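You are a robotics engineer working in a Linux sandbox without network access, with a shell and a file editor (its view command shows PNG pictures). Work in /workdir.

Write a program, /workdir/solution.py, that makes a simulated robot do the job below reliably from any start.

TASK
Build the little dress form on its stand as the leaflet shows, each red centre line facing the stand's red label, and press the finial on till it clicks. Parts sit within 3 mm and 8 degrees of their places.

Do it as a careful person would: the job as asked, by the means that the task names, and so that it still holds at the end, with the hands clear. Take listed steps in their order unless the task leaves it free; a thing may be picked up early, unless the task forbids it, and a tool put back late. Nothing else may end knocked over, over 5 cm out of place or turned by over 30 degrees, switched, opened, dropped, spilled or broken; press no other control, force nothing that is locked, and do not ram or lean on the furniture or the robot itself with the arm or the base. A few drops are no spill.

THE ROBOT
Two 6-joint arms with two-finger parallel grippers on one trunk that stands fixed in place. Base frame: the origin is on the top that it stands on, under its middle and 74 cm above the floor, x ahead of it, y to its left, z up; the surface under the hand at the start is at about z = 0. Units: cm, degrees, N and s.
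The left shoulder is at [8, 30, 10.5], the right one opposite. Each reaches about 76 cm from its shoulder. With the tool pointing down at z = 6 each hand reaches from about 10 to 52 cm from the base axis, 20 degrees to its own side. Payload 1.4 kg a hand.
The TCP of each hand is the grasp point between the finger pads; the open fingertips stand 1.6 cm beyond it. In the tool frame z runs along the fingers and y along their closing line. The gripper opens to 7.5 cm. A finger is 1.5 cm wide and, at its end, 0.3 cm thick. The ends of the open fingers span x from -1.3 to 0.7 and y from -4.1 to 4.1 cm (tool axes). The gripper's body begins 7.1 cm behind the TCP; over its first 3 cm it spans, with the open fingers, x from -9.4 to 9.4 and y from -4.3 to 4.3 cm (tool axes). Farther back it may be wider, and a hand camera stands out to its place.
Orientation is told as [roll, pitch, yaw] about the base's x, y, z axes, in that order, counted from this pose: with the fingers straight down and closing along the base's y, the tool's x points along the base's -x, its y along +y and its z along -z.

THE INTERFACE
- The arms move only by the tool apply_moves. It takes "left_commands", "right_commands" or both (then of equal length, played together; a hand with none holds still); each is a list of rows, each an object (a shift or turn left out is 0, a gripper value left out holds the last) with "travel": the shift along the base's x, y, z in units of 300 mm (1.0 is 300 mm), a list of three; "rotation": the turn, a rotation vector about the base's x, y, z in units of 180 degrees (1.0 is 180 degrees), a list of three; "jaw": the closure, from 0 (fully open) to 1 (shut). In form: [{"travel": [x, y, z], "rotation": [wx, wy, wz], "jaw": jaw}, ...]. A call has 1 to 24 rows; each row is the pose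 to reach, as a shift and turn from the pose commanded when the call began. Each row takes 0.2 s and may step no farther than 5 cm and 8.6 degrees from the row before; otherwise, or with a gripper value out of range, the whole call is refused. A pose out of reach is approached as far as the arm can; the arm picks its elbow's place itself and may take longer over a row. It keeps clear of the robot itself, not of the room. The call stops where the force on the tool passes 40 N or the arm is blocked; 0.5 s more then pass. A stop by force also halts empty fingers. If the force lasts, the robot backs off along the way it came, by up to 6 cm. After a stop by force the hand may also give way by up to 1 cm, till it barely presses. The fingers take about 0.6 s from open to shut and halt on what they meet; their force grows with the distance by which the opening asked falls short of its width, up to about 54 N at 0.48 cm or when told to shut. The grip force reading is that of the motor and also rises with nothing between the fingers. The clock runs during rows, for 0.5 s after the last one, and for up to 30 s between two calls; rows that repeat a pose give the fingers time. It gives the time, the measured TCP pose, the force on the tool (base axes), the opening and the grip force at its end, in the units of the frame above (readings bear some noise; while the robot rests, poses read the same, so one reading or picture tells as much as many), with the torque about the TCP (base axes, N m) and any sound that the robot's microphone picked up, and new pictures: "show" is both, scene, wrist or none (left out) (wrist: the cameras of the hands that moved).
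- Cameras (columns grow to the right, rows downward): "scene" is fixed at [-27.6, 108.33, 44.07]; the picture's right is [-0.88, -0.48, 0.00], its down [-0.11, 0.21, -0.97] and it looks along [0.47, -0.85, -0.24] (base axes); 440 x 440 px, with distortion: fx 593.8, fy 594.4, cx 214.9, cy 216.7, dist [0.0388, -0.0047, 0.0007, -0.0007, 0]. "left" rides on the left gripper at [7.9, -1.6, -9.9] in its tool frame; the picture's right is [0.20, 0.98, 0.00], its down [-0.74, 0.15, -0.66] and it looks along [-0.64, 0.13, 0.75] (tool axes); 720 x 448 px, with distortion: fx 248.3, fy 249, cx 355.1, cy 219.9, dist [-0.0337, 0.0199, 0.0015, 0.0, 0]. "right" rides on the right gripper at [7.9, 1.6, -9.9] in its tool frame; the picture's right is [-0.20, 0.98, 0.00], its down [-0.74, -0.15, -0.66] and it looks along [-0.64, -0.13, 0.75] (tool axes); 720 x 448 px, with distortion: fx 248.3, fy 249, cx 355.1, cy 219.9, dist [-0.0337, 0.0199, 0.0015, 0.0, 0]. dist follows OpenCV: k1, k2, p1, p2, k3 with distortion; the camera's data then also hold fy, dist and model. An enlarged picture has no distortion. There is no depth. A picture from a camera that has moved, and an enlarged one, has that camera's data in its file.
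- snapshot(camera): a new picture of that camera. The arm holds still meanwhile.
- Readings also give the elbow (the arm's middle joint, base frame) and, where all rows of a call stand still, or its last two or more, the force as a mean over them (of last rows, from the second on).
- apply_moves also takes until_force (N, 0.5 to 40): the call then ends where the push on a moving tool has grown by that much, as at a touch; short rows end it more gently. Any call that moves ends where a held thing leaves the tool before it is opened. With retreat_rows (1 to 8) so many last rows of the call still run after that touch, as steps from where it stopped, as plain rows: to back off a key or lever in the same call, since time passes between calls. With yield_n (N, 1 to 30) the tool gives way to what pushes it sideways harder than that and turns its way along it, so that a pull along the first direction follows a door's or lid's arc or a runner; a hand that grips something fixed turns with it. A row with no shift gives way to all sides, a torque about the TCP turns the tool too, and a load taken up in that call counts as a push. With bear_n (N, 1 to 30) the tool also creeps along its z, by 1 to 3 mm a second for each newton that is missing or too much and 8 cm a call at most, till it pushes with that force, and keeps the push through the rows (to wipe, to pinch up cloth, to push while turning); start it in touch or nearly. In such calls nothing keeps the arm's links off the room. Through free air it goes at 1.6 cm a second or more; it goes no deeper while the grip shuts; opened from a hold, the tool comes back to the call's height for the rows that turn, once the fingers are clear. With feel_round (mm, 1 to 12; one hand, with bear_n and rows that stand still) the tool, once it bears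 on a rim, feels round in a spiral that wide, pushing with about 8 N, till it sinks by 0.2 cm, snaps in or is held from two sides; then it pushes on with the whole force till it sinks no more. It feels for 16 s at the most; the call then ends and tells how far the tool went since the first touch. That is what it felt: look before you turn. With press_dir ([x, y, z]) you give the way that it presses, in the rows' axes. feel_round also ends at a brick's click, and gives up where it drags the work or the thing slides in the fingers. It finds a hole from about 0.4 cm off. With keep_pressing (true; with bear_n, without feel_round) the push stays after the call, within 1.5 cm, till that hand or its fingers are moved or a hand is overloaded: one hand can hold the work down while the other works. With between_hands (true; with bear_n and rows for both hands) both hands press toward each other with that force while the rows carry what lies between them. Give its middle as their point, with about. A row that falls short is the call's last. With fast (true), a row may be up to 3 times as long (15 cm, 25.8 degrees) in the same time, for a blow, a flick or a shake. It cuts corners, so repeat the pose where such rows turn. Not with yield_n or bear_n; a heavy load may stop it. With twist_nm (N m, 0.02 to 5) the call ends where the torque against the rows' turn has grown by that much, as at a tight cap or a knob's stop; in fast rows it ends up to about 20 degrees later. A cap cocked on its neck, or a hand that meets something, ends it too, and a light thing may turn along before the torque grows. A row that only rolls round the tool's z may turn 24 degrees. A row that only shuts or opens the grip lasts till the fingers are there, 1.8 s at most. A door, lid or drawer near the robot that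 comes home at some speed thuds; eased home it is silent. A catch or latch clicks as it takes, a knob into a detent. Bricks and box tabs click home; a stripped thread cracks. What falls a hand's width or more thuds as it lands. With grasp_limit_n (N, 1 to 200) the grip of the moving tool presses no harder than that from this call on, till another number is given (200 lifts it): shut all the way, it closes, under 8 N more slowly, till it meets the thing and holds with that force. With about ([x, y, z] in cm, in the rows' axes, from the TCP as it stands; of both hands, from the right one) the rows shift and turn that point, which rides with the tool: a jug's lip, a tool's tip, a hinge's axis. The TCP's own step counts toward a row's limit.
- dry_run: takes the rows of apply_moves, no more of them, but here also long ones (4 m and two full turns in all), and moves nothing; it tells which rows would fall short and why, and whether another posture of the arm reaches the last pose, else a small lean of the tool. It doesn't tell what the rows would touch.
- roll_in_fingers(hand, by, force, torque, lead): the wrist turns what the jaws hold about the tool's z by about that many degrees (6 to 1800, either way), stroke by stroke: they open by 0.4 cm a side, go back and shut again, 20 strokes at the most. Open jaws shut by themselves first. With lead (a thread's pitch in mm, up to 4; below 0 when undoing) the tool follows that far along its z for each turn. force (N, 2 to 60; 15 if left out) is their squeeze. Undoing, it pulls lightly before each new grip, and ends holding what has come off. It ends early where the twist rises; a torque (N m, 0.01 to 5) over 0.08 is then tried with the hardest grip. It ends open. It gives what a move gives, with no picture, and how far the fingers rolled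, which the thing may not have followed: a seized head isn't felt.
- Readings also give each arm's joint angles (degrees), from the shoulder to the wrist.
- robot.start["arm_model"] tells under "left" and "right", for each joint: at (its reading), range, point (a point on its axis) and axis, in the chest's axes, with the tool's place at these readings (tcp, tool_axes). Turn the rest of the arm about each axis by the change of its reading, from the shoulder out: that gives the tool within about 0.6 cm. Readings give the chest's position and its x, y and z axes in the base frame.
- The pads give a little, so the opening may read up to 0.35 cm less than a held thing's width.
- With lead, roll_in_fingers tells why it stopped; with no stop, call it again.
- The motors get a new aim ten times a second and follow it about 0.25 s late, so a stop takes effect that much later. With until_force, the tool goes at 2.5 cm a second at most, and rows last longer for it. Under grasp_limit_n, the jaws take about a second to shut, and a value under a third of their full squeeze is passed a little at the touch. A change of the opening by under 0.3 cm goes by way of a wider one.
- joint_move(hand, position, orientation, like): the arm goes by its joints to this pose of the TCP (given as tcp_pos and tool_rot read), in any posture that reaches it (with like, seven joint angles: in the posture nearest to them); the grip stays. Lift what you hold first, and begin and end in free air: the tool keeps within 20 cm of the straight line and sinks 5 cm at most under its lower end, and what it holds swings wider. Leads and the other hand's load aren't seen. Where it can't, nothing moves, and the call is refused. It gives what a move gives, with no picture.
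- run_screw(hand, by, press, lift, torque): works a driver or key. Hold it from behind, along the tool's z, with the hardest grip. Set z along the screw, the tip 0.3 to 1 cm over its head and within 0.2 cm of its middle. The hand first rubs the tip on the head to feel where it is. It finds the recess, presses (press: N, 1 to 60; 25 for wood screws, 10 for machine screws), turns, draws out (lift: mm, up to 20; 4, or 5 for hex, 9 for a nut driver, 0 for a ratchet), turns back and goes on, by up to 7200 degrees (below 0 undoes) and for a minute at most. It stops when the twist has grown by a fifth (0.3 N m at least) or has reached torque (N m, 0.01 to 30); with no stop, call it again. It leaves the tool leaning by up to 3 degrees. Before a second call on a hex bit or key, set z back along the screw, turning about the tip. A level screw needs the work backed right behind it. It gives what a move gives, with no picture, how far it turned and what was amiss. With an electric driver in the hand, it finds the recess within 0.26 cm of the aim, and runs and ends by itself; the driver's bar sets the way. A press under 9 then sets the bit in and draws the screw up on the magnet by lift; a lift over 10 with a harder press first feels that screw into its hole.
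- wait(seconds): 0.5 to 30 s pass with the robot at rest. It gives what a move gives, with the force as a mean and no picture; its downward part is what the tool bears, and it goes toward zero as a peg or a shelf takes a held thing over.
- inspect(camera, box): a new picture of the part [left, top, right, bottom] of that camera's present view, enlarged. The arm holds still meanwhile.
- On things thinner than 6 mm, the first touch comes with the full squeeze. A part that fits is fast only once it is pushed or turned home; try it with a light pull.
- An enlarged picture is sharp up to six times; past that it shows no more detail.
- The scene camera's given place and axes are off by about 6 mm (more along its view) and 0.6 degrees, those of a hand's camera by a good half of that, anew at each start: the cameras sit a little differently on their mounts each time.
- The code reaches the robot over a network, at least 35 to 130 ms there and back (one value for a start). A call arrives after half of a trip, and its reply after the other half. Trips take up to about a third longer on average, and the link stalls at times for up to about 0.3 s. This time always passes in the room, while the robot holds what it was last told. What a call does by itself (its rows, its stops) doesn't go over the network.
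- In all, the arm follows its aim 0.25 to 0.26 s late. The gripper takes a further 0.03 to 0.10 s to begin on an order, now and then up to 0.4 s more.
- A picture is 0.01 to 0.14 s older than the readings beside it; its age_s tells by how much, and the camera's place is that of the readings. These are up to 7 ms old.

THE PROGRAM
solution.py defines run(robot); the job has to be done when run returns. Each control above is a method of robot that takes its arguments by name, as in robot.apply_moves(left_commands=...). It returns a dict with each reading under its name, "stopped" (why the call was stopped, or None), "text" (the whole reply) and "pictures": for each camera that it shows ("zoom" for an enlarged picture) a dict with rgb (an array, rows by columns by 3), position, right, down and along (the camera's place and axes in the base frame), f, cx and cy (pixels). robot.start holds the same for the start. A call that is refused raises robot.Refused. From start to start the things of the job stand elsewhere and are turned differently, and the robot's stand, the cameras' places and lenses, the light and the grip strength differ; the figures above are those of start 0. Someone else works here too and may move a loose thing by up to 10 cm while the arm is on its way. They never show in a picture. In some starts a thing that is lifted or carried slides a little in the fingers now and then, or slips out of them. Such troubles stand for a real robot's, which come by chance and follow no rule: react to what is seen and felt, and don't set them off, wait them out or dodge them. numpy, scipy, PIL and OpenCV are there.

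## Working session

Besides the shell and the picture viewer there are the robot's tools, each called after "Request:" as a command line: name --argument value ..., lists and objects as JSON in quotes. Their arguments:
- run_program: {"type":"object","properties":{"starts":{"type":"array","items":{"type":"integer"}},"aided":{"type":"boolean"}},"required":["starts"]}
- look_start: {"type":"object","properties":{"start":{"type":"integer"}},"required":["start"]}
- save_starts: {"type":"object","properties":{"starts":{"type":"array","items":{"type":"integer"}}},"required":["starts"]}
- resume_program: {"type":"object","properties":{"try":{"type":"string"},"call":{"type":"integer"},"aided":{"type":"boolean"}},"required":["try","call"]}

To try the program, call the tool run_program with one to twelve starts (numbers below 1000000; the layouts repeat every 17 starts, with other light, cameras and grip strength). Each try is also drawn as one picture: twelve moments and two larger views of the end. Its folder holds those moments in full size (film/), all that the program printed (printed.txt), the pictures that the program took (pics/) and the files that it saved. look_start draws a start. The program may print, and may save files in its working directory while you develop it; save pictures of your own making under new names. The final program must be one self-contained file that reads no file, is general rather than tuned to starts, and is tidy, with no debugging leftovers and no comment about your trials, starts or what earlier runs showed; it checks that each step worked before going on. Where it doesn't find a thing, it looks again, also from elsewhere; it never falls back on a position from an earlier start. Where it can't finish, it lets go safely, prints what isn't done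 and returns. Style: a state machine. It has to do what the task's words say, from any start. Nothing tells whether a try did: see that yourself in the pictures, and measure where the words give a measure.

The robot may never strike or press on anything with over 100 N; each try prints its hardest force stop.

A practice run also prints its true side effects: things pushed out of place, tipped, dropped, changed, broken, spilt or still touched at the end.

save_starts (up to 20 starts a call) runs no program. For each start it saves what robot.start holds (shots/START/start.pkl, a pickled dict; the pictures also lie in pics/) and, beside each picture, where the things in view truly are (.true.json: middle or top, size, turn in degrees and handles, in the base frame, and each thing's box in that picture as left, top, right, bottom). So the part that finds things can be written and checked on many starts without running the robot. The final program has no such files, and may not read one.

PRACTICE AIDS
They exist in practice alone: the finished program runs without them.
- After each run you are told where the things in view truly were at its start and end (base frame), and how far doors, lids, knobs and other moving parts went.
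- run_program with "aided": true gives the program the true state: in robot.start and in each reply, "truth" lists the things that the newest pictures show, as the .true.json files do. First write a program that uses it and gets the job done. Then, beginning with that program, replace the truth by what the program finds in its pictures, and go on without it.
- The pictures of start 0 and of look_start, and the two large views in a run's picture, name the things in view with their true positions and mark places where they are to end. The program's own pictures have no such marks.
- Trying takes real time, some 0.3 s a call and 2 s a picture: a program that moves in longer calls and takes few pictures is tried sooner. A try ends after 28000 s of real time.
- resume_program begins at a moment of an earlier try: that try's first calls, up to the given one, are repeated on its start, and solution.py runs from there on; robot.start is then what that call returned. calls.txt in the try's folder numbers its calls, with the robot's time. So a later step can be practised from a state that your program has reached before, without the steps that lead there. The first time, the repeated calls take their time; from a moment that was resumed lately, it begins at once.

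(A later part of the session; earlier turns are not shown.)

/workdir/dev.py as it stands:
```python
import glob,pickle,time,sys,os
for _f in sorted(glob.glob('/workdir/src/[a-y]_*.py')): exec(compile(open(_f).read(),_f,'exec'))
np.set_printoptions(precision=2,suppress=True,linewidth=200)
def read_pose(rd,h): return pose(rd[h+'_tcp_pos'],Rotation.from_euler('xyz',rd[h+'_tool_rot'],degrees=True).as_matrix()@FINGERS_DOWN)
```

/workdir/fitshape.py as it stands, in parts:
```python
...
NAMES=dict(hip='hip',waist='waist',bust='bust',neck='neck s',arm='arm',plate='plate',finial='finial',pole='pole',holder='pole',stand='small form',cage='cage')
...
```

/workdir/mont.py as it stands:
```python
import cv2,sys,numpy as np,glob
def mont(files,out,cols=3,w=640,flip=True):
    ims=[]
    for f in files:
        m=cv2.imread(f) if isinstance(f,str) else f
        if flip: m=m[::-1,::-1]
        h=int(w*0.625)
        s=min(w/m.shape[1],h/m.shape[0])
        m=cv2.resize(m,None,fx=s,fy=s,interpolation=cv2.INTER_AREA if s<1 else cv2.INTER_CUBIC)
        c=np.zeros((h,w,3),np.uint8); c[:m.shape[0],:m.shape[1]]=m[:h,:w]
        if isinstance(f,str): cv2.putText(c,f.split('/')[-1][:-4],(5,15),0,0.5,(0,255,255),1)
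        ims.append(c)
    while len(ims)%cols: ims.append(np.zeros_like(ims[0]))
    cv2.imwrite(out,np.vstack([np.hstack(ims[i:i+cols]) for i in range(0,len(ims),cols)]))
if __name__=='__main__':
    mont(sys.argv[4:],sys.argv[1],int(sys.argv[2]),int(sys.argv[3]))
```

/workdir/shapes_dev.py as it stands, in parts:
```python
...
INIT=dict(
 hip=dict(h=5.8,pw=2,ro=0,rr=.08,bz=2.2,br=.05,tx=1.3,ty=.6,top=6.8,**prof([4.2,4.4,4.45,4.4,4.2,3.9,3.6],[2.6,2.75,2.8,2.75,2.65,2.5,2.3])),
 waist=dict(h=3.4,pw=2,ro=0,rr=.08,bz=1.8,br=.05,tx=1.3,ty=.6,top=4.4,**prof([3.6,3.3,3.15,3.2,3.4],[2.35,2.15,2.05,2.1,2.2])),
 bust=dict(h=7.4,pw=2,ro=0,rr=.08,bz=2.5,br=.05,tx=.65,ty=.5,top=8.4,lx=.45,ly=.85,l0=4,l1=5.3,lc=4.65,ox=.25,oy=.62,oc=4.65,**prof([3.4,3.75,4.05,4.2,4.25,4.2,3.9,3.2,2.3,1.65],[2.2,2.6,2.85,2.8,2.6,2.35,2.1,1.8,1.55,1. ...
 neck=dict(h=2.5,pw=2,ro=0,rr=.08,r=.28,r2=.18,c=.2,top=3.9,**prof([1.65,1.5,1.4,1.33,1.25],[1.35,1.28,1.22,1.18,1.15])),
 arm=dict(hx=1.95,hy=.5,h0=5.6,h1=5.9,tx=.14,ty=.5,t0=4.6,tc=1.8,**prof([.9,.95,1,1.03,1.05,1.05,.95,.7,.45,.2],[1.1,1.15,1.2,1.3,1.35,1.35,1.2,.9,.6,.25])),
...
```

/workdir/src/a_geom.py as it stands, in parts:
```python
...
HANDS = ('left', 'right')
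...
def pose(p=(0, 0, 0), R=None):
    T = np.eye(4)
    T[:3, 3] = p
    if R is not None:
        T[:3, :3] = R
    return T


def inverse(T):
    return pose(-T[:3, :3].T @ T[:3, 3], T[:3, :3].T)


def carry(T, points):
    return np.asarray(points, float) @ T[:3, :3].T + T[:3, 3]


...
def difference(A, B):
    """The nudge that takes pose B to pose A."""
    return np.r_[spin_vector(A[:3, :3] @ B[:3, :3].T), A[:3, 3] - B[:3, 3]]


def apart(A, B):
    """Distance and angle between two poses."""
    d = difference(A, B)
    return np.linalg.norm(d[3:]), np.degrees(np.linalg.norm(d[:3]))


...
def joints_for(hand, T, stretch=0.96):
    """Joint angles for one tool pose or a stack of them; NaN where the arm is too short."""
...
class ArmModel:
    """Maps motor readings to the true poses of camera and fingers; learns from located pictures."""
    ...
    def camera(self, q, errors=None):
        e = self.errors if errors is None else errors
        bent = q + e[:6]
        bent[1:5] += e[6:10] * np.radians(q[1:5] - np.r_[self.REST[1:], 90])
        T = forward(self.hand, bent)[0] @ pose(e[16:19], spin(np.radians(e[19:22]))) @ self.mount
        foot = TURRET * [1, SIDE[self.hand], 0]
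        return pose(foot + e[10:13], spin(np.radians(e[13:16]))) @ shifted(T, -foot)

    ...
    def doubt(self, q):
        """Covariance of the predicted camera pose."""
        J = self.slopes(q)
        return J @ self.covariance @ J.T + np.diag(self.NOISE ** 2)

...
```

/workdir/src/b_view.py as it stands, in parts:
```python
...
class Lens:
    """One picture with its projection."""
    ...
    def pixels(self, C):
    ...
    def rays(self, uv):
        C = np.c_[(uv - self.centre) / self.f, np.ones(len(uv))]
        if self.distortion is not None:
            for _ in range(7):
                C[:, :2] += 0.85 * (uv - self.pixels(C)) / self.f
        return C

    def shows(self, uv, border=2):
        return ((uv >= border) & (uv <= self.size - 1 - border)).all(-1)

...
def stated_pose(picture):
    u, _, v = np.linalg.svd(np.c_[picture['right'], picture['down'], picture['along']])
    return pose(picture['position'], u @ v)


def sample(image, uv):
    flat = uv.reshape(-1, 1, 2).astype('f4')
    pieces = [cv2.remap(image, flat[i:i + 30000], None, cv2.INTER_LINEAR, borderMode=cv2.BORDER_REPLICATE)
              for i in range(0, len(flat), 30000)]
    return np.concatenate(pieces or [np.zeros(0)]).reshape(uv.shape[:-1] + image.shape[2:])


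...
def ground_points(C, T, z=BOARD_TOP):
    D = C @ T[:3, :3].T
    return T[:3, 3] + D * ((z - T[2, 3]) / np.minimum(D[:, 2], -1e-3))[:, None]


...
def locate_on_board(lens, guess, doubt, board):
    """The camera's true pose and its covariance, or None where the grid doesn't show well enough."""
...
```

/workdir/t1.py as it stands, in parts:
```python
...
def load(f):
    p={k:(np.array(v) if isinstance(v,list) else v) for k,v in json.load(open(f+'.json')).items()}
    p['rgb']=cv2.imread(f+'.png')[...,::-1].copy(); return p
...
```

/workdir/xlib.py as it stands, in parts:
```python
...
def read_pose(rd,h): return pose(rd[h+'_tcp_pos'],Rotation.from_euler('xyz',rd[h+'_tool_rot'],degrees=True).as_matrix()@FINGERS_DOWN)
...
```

View /workdir/v/a.png

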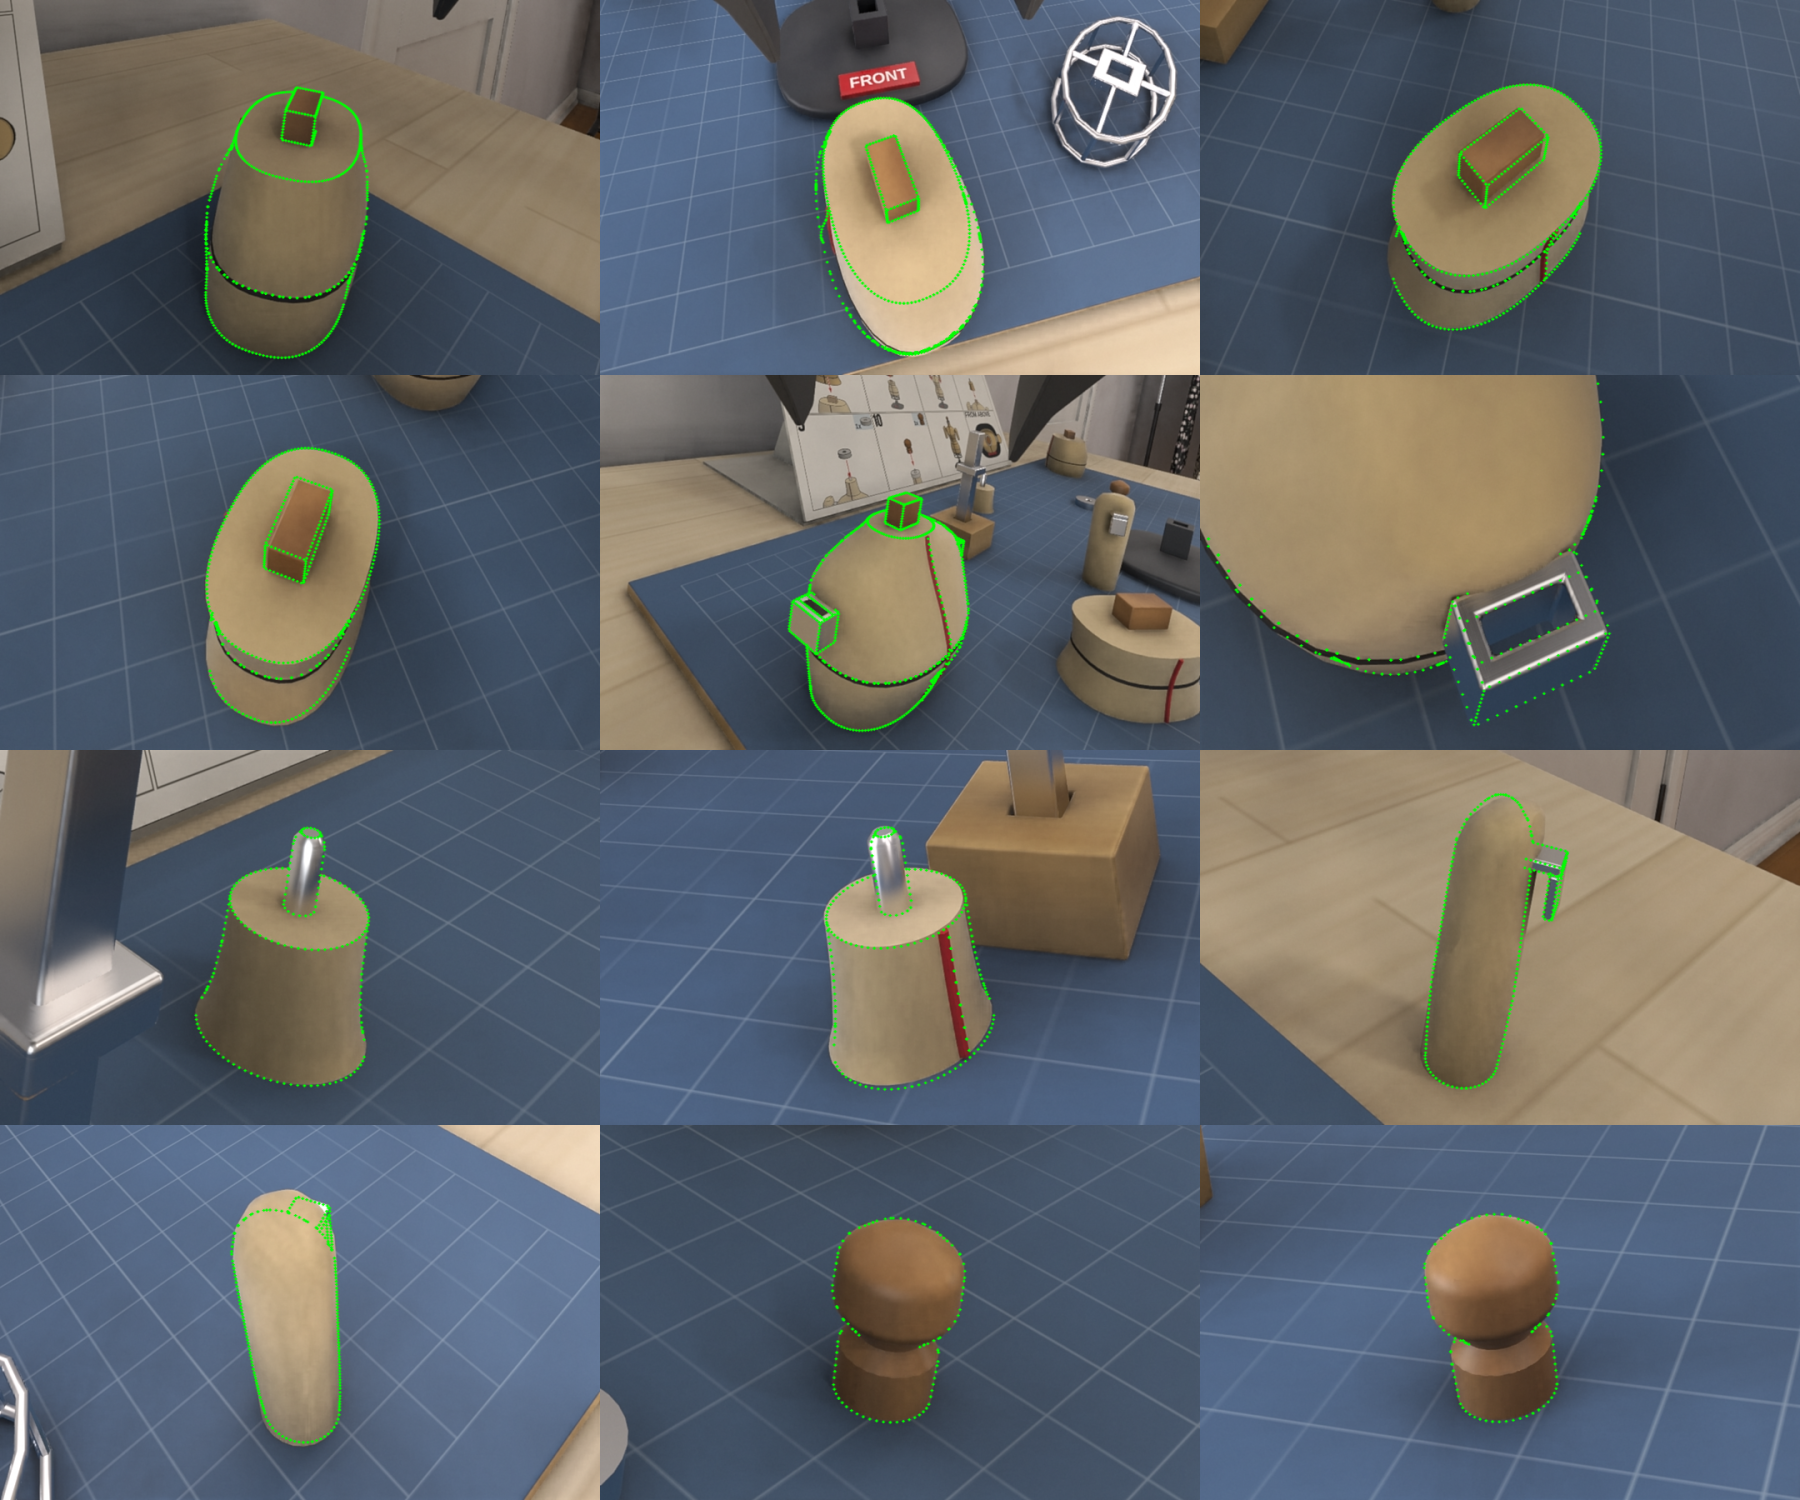

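```bash
cd /workdir; cat > t9.py <<'E'
from shapes_dev import *
import json
from fitshape import truth_pose,NAMES
for f in ('runs/007_start3/log.pkl','runs/008_start10/log.pkl'):
    L=pickle.load(open(f,'rb'))
    d=np.array([apart(stated_pose(l['pic']),stated_pose(l['zooms'][0][1])) for l in L if l['zooms']]); print(np.percentile(d,[50,90,100],axis=0).T)
PP=json.load(open('shapes.json')); SH={k:globals()[k](PP.get(k,INIT[k])) for k in INIT}
def chroma(c): c=np.log(c+4.); return np.stack([c[...,0]-c[...,2],c[...,1]-(c[...,0]+c[...,2])/2,c[...,1]],-1)
for s in range(17):
    st=pickle.load(open(f'shots/{s}/start.pkl','rb'))
    for h in HANDS:
        T=json.load(open(f'shots/{s}/pics/000_{h}.true.json'))['things']; b=[t for t in T if 'blue p' in t['name']]
        if not b: continue
        R=read_pose(st,h); pic=st['pictures'][h]; A=ArmModel(h,inverse(R)@stated_pose(pic)); q=joints_for(h,R); lens=Lens(pic); board=pose([*b[0]['centre'][:2],0])
        t0=time.time(); f=locate_on_board(lens,A.camera(q),A.doubt(q),board)
        if f is None: print(s,h,'none'); continue
        C=f[0]; d=difference(C,A.camera(q)); im=cv2.GaussianBlur(pic['rgb'].astype('f4'),(0,0),1); ch=chroma(im)
        up=ch[:170].reshape(-1,3); blue=np.median(up[up[:,0]<-.3],0); uv=np.mgrid[0:720:6,0:170:6].reshape(2,-1).T.astype(float)
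        G=carry(inverse(board),ground_points(lens.rays(uv),C,0)); k=(np.abs(G[:,1])>35)&(np.abs(G[:,1])<45)&(G[:,0]<19)
        tab=np.median(sample(ch,uv[k]),0) if k.sum()>20 else np.full(3,np.nan); fing=np.median(ch[380:410,300:450].reshape(-1,3),0)
        cl=[]
        for t in T:
            if any(n in t['name'] for n in('hip','waist','bust','arm')):
                u=lens.pixels(carry(inverse(C),np.array(t['centre'])+np.random.randn(30,3)*.4)); u=u[lens.shows(u)&(u[:,1]<190)]
                if len(u): cl.append(sample(ch,u))
        cl=np.median(np.concatenate(cl),0) if cl else np.full(3,np.nan)
        print(s,h[0],'%.1fs'%(time.time()-t0),np.degrees(d[:3]).round(1),d[3:].round(1),'blue',blue,'fing',fing,'tab',tab,'cloth',cl)
E
python3 t9.py
```

```text
[[0.01 0.04 0.06]
 [0.04 0.07 0.11]]
[[0.01 0.05 0.14]
 [0.03 0.08 0.19]]
0 l 0.2s [-0.8  0.1  3.3] [-0.1 -0.4  0. ] blue [-0.44 -0.01  4.61] fing [ 0.01 -0.    4.3 ] tab [0.26 0.04 5.22] cloth [0.39 0.05 5.12]
0 r 0.1s [-1.8 -2.6  1.1] [-0.6  0.5 -0.5] blue [-0.6   0.01  4.58] fing [-0.14  0.01  4.15] tab [0.09 0.04 5.31] cloth [0.26 0.08 4.87]
1 l 0.1s [-0.2  2.2  0.4] [ 0.  -0.4  0.8] blue [-0.44 -0.01  4.58] fing [ 0.   -0.01  3.98] tab [0.21 0.03 5.2 ] cloth [0.47 0.07 4.5 ]
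1 r 0.0s [-1.1 -2.9 -1. ] [-0.   1.  -0.4] blue [-0.5  -0.01  4.38] fing [ 0.   -0.01  3.84] tab [0.24 0.03 4.93] cloth [0.42 0.06 4.59]
2 l 0.2s [ 1.8 -1.8 -1. ] [-0.6  0.5 -0.7] blue [-0.45  0.02  4.44] fing [0.06 0.04 4.08] tab [0.24 0.07 5.1 ] cloth [0.37 0.11 5.15]
2 r 0.0s [ 2.3  1.8 -0.4] [ 0.7 -0.3  0.5] blue [-0.51  0.02  4.41] fing [-0.04  0.02  3.83] tab [0.2  0.05 5.06] cloth [nan nan nan]
3 l 0.0s [-0.6  3.4  1.7] [ 0.4 -0.3  0.8] blue [-0.38 -0.01  4.44] fing [ 0.06 -0.    3.96] tab [0.26 0.03 5.07] cloth [0.44 0.04 4.73]
3 r 0.0s [ 0.6 -1.7 -0.6] [-0.5  0.1 -0.1] blue [-0.38 -0.01  4.42] fing [ 0.1  -0.01  3.95] tab [0.32 0.04 5.04] cloth [nan nan nan]
4 l 0.1s [-2.6  2.   1.3] [ 1.   0.7 -0. ] blue [-0.39  0.    4.65] fing [0.08 0.   4.2 ] tab [0.3  0.04 5.14] cloth [0.49 0.08 4.77]
4 r 0.0s [ 0.6  3.3 -1. ] [0.6 0.3 0.7] blue [-0.39 -0.01  4.59] fing [ 0.08 -0.01  4.07] tab [0.31 0.04 5.13] cloth [0.61 0.05 4.55]
5 l 0.0s [-3.1 -2.1 -1.9] [-0.3  0.9 -0.6] blue [-0.38  0.01  4.63] fing [0.12 0.01 4.28] tab [0.33 0.05 5.26] cloth [nan nan nan]
5 r 0.1s [ 1.   0.  -0.7] [ 0.1 -0.   0. ] blue [-0.42  0.    4.77] fing [0.04 0.01 4.4 ] tab [0.27 0.05 5.42] cloth [0.44 0.09 5.1 ]
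6 l 0.1s [ 0.1 -0.4 -1.9] [-0.1 -0.  -0.5] blue [-0.58 -0.02  4.52] fing [-0.12 -0.02  4.06] tab [0.11 0.02 5.1 ] cloth [0.29 0.05 4.65]
6 r 0.0s [-2.1  1.4  4. ] [ 0.4 -0.1  0.5] blue [-0.58 -0.02  4.51] fing [-0.11 -0.02  3.99] tab [0.14 0.02 5.14] cloth [nan nan nan]
7 l 0.2s [1.4 3.1 1.9] [ 0.4 -0.3  0.7] blue [-0.41  0.    4.41] fing [0.02 0.01 3.98] tab [0.26 0.05 4.97] cloth [0.38 0.08 4.63]
7 r 0.2s [ 1.7 -1.   1.4] [-0.3 -0.5  0.1] blue [-0.4   0.01  4.46] fing [0.07 0.01 3.9 ] tab [0.27 0.05 5.14] cloth [0.47 0.08 4.7 ]
8 l 0.2s [ 1.4  2.8 -1.1] [0.3 0.3 1. ] blue [-0.48  0.01  4.65] fing [-0.05  0.02  3.99] tab [0.19 0.05 5.19] cloth [0.22 0.06 4.99]
8 r 0.0s [-1.7  2.6  2.9] [0.3 0.1 0.4] blue [-0.52  0.02  4.51] fing [-0.04  0.03  4.15] tab [0.17 0.06 5.15] cloth [nan nan nan]
9 l 0.0s [-0.9 -0.5  0.1] [ 0.  -0.3  0.2] blue [-0.59 -0.    4.7 ] fing [-0.16  0.    4.18] tab [0.09 0.04 5.22] cloth [nan nan nan]
9 r 0.2s [-2.5 -1.   1.5] [-0.4 -0.   0. ] blue [-0.52 -0.    4.41] fing [-0.06 -0.    4.01] tab [0.18 0.03 5.09] cloth [0.34 0.07 4.71]
10 l 0.2s [-0.8 -3.8 -5.9] [-0.5  1.  -0.4] blue [-0.48 -0.    4.55] fing [-0.03  0.    4.15] tab [0.24 0.05 5.02] cloth [0.4  0.08 4.74]
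10 r 0.0s [ 0.7 -1.9  2.7] [-0.2 -0.4 -0.5] blue [-0.43 -0.02  4.59] fing [ 0.05 -0.02  4.21] tab [0.25 0.02 5.28] cloth [nan nan nan]
11 l 0.0s [-3.   0.6  0.5] [0.4 0.1 0.3] blue [-0.34  0.01  4.54] fing [0.09 0.01 4.14] tab [0.28 0.05 5.2 ] cloth [0.45 0.09 4.91]
11 r 0.2s [ 0.2 -0.7  3.7] [-0.6 -0.4  0.4] blue [-0.35  0.02  4.56] fing [0.09 0.02 3.79] tab [0.31 0.06 5.19] cloth [nan nan nan]
12 l 0.0s [ 1.5 -3.9 -3.9] [-0.7 -0.1 -0.2] blue [-0.54  0.01  4.41] fing [-0.1   0.02  3.82] tab [0.16 0.06 5.01] cloth [0.29 0.1  4.94]
12 r 0.0s [-0.9  2.4  1.7] [0.  0.5 0.3] blue [-0.48  0.01  4.53] fing [-0.02  0.01  4.02] tab [0.32 0.08 4.88] cloth [0.36 0.1  4.88]
13 l 0.0s [-0.2 -1.4 -1. ] [-0.7  0.5  0.5] blue [-0.49 -0.03  4.55] fing [-0.05 -0.02  3.92] tab [0.2  0.02 5.1 ] cloth [nan nan nan]
13 r 0.2s [ 2.5 -0.  -3.3] [ 0.3  0.5 -0.3] blue [-0.55 -0.02  4.52] fing [-0.06 -0.02  4.13] tab [0.17 0.02 5.18] cloth [0.31 0.05 4.96]
14 l 0.0s [ 0.7 -0.1  3.2] [ 0.1 -0.7 -0.1] blue [-0.52  0.    4.68] fing [-0.06  0.    4.23] tab [0.17 0.04 5.26] cloth [0.39 0.07 4.43]
14 r 0.2s [-2.3  0.4  0.7] [0.1 0.7 0.1] blue [-0.49 -0.    4.64] fing [-0.03  0.    4.14] tab [0.2  0.04 5.25] cloth [0.64 0.07 4.23]
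15 l 0.0s [ 0.1  0.9 -1. ] [-0.1 -0.3  0.8] blue [-0.39  0.    4.57] fing [0.07 0.01 4.14] tab [0.29 0.04 5.24] cloth [0.42 0.08 5.07]
15 r 0.2s [ 2.3 -0.  -2.4] [-0.5  0.   0.5] blue [-0.37  0.    4.59] fing [0.1  0.   4.03] tab [0.33 0.04 5.22] cloth [0.52 0.09 5.  ]
16 l 0.1s [-0.5 -1.3 -0.9] [ 0.   0.3 -0.1] blue [-0.46  0.01  4.83] fing [-0.05  0.01  4.28] tab [0.18 0.05 5.31] cloth [0.33 0.08 5.04]
16 r 0.2s [-1.7  1.4  4.6] [0.  0.  0.4] blue [-0.54  0.01  4.53] fing [-0.08  0.01  3.99] tab [0.15 0.05 5.23] cloth [nan nan nan]
```

```bash
cd /workdir && ls -la . src runs && cat src/a_geom.py
```

```text
.:
total 16972
drwxr-xr-x  8 agent agent     4096 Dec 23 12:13 .
drwxr-xr-x 22 root  root      4096 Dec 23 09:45 ..
-rw-r--r--  1 agent agent      323 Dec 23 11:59 dev.py
-rw-r--r--  1 agent agent     1303 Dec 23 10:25 e1.py
-rw-r--r--  1 agent agent     1438 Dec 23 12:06 e2.py
-rw-r--r--  1 agent agent     4860 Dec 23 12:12 fitshape.py
-rw-r--r--  1 agent agent 17212908 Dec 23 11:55 g006.pkl
-rw-r--r--  1 agent agent     5911 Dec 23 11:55 grid.py
-rw-r--r--  1 agent agent     2660 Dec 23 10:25 kin.py
-rw-r--r--  1 agent agent      732 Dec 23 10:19 lay.py
-rw-r--r--  1 agent agent     1996 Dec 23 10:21 lib0.py
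-rw-r--r--  1 agent agent     1311 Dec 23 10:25 lib1.py
-rwxr-xr-x  1 agent agent       63 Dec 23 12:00 mk.sh
-rw-r--r--  1 agent agent      785 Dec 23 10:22 mont.py
drwxr-xr-x  2 agent agent     4096 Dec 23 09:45 pics
drwxr-xr-x  9 agent agent     4096 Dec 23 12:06 runs
-rw-r--r--  1 agent agent     3933 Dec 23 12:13 shapes.json
-rw-r--r--  1 agent agent     4195 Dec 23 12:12 shapes_dev.py
drwxr-xr-x 19 agent agent     4096 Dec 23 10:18 shots
-rw-r--r--  1 agent agent    21874 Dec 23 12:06 solution.py
drwxr-xr-x  2 agent agent     4096 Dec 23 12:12 src
drwxr-xr-x  3 agent agent     4096 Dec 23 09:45 start0
-rw-r--r--  1 agent agent      740 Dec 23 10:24 t1.py
-rw-r--r--  1 agent agent      182 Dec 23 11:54 t2.py
-rw-r--r--  1 agent agent     1978 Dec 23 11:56 t3.py
-rw-r--r--  1 agent agent     1685 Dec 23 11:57 t4.py
-rw-r--r--  1 agent agent      646 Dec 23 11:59 t5.py
-rw-r--r--  1 agent agent      481 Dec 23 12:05 t6.py
-rw-r--r--  1 agent agent      668 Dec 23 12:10 t7.py
-rw-r--r--  1 agent agent     1223 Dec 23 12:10 t8.py
-rw-r--r--  1 agent agent     2034 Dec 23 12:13 t9.py
drwxr-xr-x  2 agent agent     4096 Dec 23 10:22 v
-rw-r--r--  1 agent agent     3827 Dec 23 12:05 xlib.py

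runs:
total 36
drwxr-xr-x 9 agent agent 4096 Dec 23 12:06 .
drwxr-xr-x 8 agent agent 4096 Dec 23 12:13 ..
drwxr-xr-x 3 agent agent 4096 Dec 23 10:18 002_start1
drwxr-xr-x 4 agent agent 4096 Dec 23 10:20 003_start11
drwxr-xr-x 4 agent agent 4096 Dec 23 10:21 004_start11
drwxr-xr-x 4 agent agent 4096 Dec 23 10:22 005_start11
drwxr-xr-x 4 agent agent 4096 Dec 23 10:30 006_start11
drwxr-xr-x 4 agent agent 4096 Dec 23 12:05 007_start3
drwxr-xr-x 4 agent agent 4096 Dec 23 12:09 008_start10

src:
total 40
drwxr-xr-x 2 agent agent 4096 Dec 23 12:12 .
drwxr-xr-x 8 agent agent 4096 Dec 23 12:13 ..
-rw-r--r-- 1 agent agent 7443 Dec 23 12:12 a_geom.py
-rw-r--r-- 1 agent agent 9203 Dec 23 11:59 b_view.py
-rw-r--r-- 1 agent agent 9488 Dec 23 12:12 c_shape.py
"""Builds the little dress form on its stand.

Lengths are in cm and angles in degrees unless a name says otherwise; a pose is a 4 x 4 matrix.
The readings of the arms are some degrees off, so every hand camera is located on the grid of the
project board, the arms are calibrated from that, and parts are measured by fitting their outlines.
"""
import itertools

import cv2
import numpy as np
from scipy import ndimage
from scipy.spatial import ConvexHull
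from scipy.spatial.transform import Rotation

# ---------------------------------------------------------------- poses

EX, EY, EZ = np.eye(3)
HANDS = ('left', 'right')
SIDE = {'left': 1, 'right': -1}
OTHER = {'left': 'right', 'right': 'left'}
FINGERS_DOWN = np.diag([-1.0, 1.0, -1.0])


def spin(w):
    """Rotation matrix of a rotation vector in radians."""
    return cv2.Rodrigues(np.asarray(w, float))[0]


def spin_vector(R):
    return Rotation.from_matrix(R).as_rotvec()


def rx(a):
    return spin(np.radians(a) * EX)


def ry(a):
    return spin(np.radians(a) * EY)


def rz(a):
    return spin(np.radians(a) * EZ)


def pose(p=(0, 0, 0), R=None):
    T = np.eye(4)
    T[:3, 3] = p
    if R is not None:
        T[:3, :3] = R
    return T


def inverse(T):
    return pose(-T[:3, :3].T @ T[:3, 3], T[:3, :3].T)


def carry(T, points):
    return np.asarray(points, float) @ T[:3, :3].T + T[:3, 3]


def shifted(T, d):
    return pose(T[:3, 3] + d, T[:3, :3])


def nudged(T, d):
    """The pose turned about its own origin by d[:3] (radians) and shifted by d[3:], in base axes."""
    return pose(T[:3, 3] + d[3:], spin(d[:3]) @ T[:3, :3])


def difference(A, B):
    """The nudge that takes pose B to pose A."""
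    return np.r_[spin_vector(A[:3, :3] @ B[:3, :3].T), A[:3, 3] - B[:3, 3]]


def apart(A, B):
    """Distance and angle between two poses."""
    d = difference(A, B)
    return np.linalg.norm(d[3:]), np.degrees(np.linalg.norm(d[:3]))


def unit(v):
    return v / np.maximum(np.linalg.norm(v, axis=-1, keepdims=True), 1e-12)


def wrap(a):
    return (a + 180) % 360 - 180


def yaw_of(T):
    return np.degrees(np.arctan2(T[1, 0] - T[0, 1], T[0, 0] + T[1, 1]))


def lean_of(T):
    return np.degrees(np.arccos(np.clip(T[2, 2], -1, 1)))


def aim(heading, tilt):
    """Tool axes: closing line level, fingers swung from straight down towards the heading."""
    return rz(heading) @ ry(-tilt) @ FINGERS_DOWN


def turn_between(a, b):
    axis = np.cross(a, b)
    return spin(unit(axis) * np.arctan2(np.linalg.norm(axis), a @ b))


# ---------------------------------------------------------------- the arms' kinematics

JOINT_LOW = np.array([-148.0, -88, 2, -88, 2, -118])
JOINT_HIGH = np.array([173.0, 118, 175, 88, 178, 118])
UPPER_ARM, FOREARM, FOREARM_KINK, WRIST, HAND, HAND_OFFSET = 26.4, 25.22, 13.76, 7.54, 16.48, 4.4
TURRET = np.array([6.0, 30.0, 10.5])


def forward(hand, q):
    """Tool pose as the motors read it, and the shoulder, elbow and two wrist points."""
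    side = SIDE[hand]
    R = rz(-side * q[0])
    fore, tip = np.radians([q[1] + q[2] - FOREARM_KINK, q[1]])
    shoulder = TURRET * [1, side, 1] + 2 * R[:, 0]
    elbow = shoulder + UPPER_ARM * R @ [np.sin(tip), 0, np.cos(tip)]
    wrist = elbow + FOREARM * R @ [np.sin(fore), 0, np.cos(fore)]
    R = R @ ry(q[1] + q[2] + q[3] - 180)
    knuckle = wrist - WRIST * R[:, 2]
    R = R @ rx(side * (q[4] - 90)) @ rz(side * q[5])
    return pose(knuckle - R @ [HAND_OFFSET, 0, HAND], R @ FINGERS_DOWN), np.array([shoulder, elbow, wrist, knuckle])


def joints_for(hand, T, stretch=0.96):
    """Joint angles for one tool pose or a stack of them; NaN where the arm is too short."""
    side = SIDE[hand]
    W = T[..., :3, 3] - HAND_OFFSET * T[..., :3, 0] - HAND * T[..., :3, 2] - TURRET * [1, side, 1]
    turn = np.arctan2(W[..., 1], W[..., 0])
    c, s = np.cos(turn)[..., None], np.sin(turn)[..., None]
    M = T[..., :3, :3] * np.diag(FINGERS_DOWN)
    out, across, up = c * M[..., 0, :] + s * M[..., 1, :], c * M[..., 1, :] - s * M[..., 0, :], M[..., 2, :]
    pitch = np.arctan2(out[..., 2], up[..., 2])
    r = np.hypot(W[..., 0], W[..., 1]) - 2 + WRIST * np.sin(pitch)
    z = W[..., 2] + WRIST * np.cos(pitch)
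    cosine = (r * r + z * z - UPPER_ARM ** 2 - FOREARM ** 2) / (2 * UPPER_ARM * FOREARM)
    bend = np.arccos(np.where(np.abs(cosine) < stretch, np.clip(cosine, -1, 1), np.nan))
    lift = np.arctan2(r, z) - np.arctan2(FOREARM * np.sin(bend), UPPER_ARM + FOREARM * np.cos(bend))
    q = np.stack([-side * turn, lift, bend, pitch - lift - bend, -side * np.arcsin(np.clip(across[..., 2], -1, 1)),
                  side * np.arctan2(across[..., 0], across[..., 1])], -1)
    return np.degrees(q) + [0, 0, FOREARM_KINK, 180 - FOREARM_KINK, 90, 0]


def joint_room(q):
    """Degrees left to the nearest joint stop."""
    return np.nan_to_num(np.minimum(q - JOINT_LOW, JOINT_HIGH - q).min(-1), nan=-99.0)


class ArmModel:
    """Maps motor readings to the true poses of camera and fingers; learns from located pictures."""
    SPREAD = np.r_[[2.5] * 6, [0.4] * 4, [0.5] * 3, [1.0] * 3, [0.35] * 3, [0.8, 0.8, 1.5]]
    REST = np.array([0.0, 10, 80, 65])
    NOISE = np.r_[np.radians([0.1] * 3), [0.045] * 3]

    def __init__(self, hand, mount):
        self.hand = hand
        self.mount = mount
        self.eye = mount.copy()
        self.errors = np.zeros(len(self.SPREAD))
        self.covariance = np.diag(self.SPREAD ** 2)
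        self.sightings = []

    def camera(self, q, errors=None):
        e = self.errors if errors is None else errors
        bent = q + e[:6]
        bent[1:5] += e[6:10] * np.radians(q[1:5] - np.r_[self.REST[1:], 90])
        T = forward(self.hand, bent)[0] @ pose(e[16:19], spin(np.radians(e[19:22]))) @ self.mount
        foot = TURRET * [1, SIDE[self.hand], 0]
        return pose(foot + e[10:13], spin(np.radians(e[13:16]))) @ shifted(T, -foot)

    def tool(self, q):
        return self.camera(q) @ inverse(self.eye)

    def joints(self, T):
        """Motor angles that truly bring the fingers to T."""
        read = T
        for _ in range(3):
            q = joints_for(self.hand, read)
            if np.isnan(q).any():
                return q
            read = read @ inverse(self.tool(q)) @ T
        return joints_for(self.hand, read)

    def slopes(self, q):
        T = self.camera(q)
        return np.array([difference(self.camera(q, self.errors + step), T)
                         for step in np.eye(len(self.errors)) * 1e-3]).T / 1e-3

    def doubt(self, q):
        """Covariance of the predicted camera pose."""
        J = self.slopes(q)
        return J @ self.covariance @ J.T + np.diag(self.NOISE ** 2)

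    def learn(self, q, T, covariance):
        weight = np.linalg.inv(covariance + np.diag(self.NOISE ** 2))
        self.sightings.append([q, T, weight, self.slopes(q)])
        early = len(self.sightings) < 8
        for _ in range(2 if early else 1):
            H = np.diag(self.SPREAD ** -2.0)
            g = -H @ self.errors
            for sighting in self.sightings:
                if early:
                    sighting[3] = self.slopes(sighting[0])
                at, seen, W, J = sighting
                r = difference(seen, self.camera(at))
                W = W if early else W / max(1, r @ W @ r / 15)
                H += J.T @ W @ J
                g += J.T @ W @ r
            self.covariance = np.linalg.inv(H)
            self.errors = self.errors + self.covariance @ g
```

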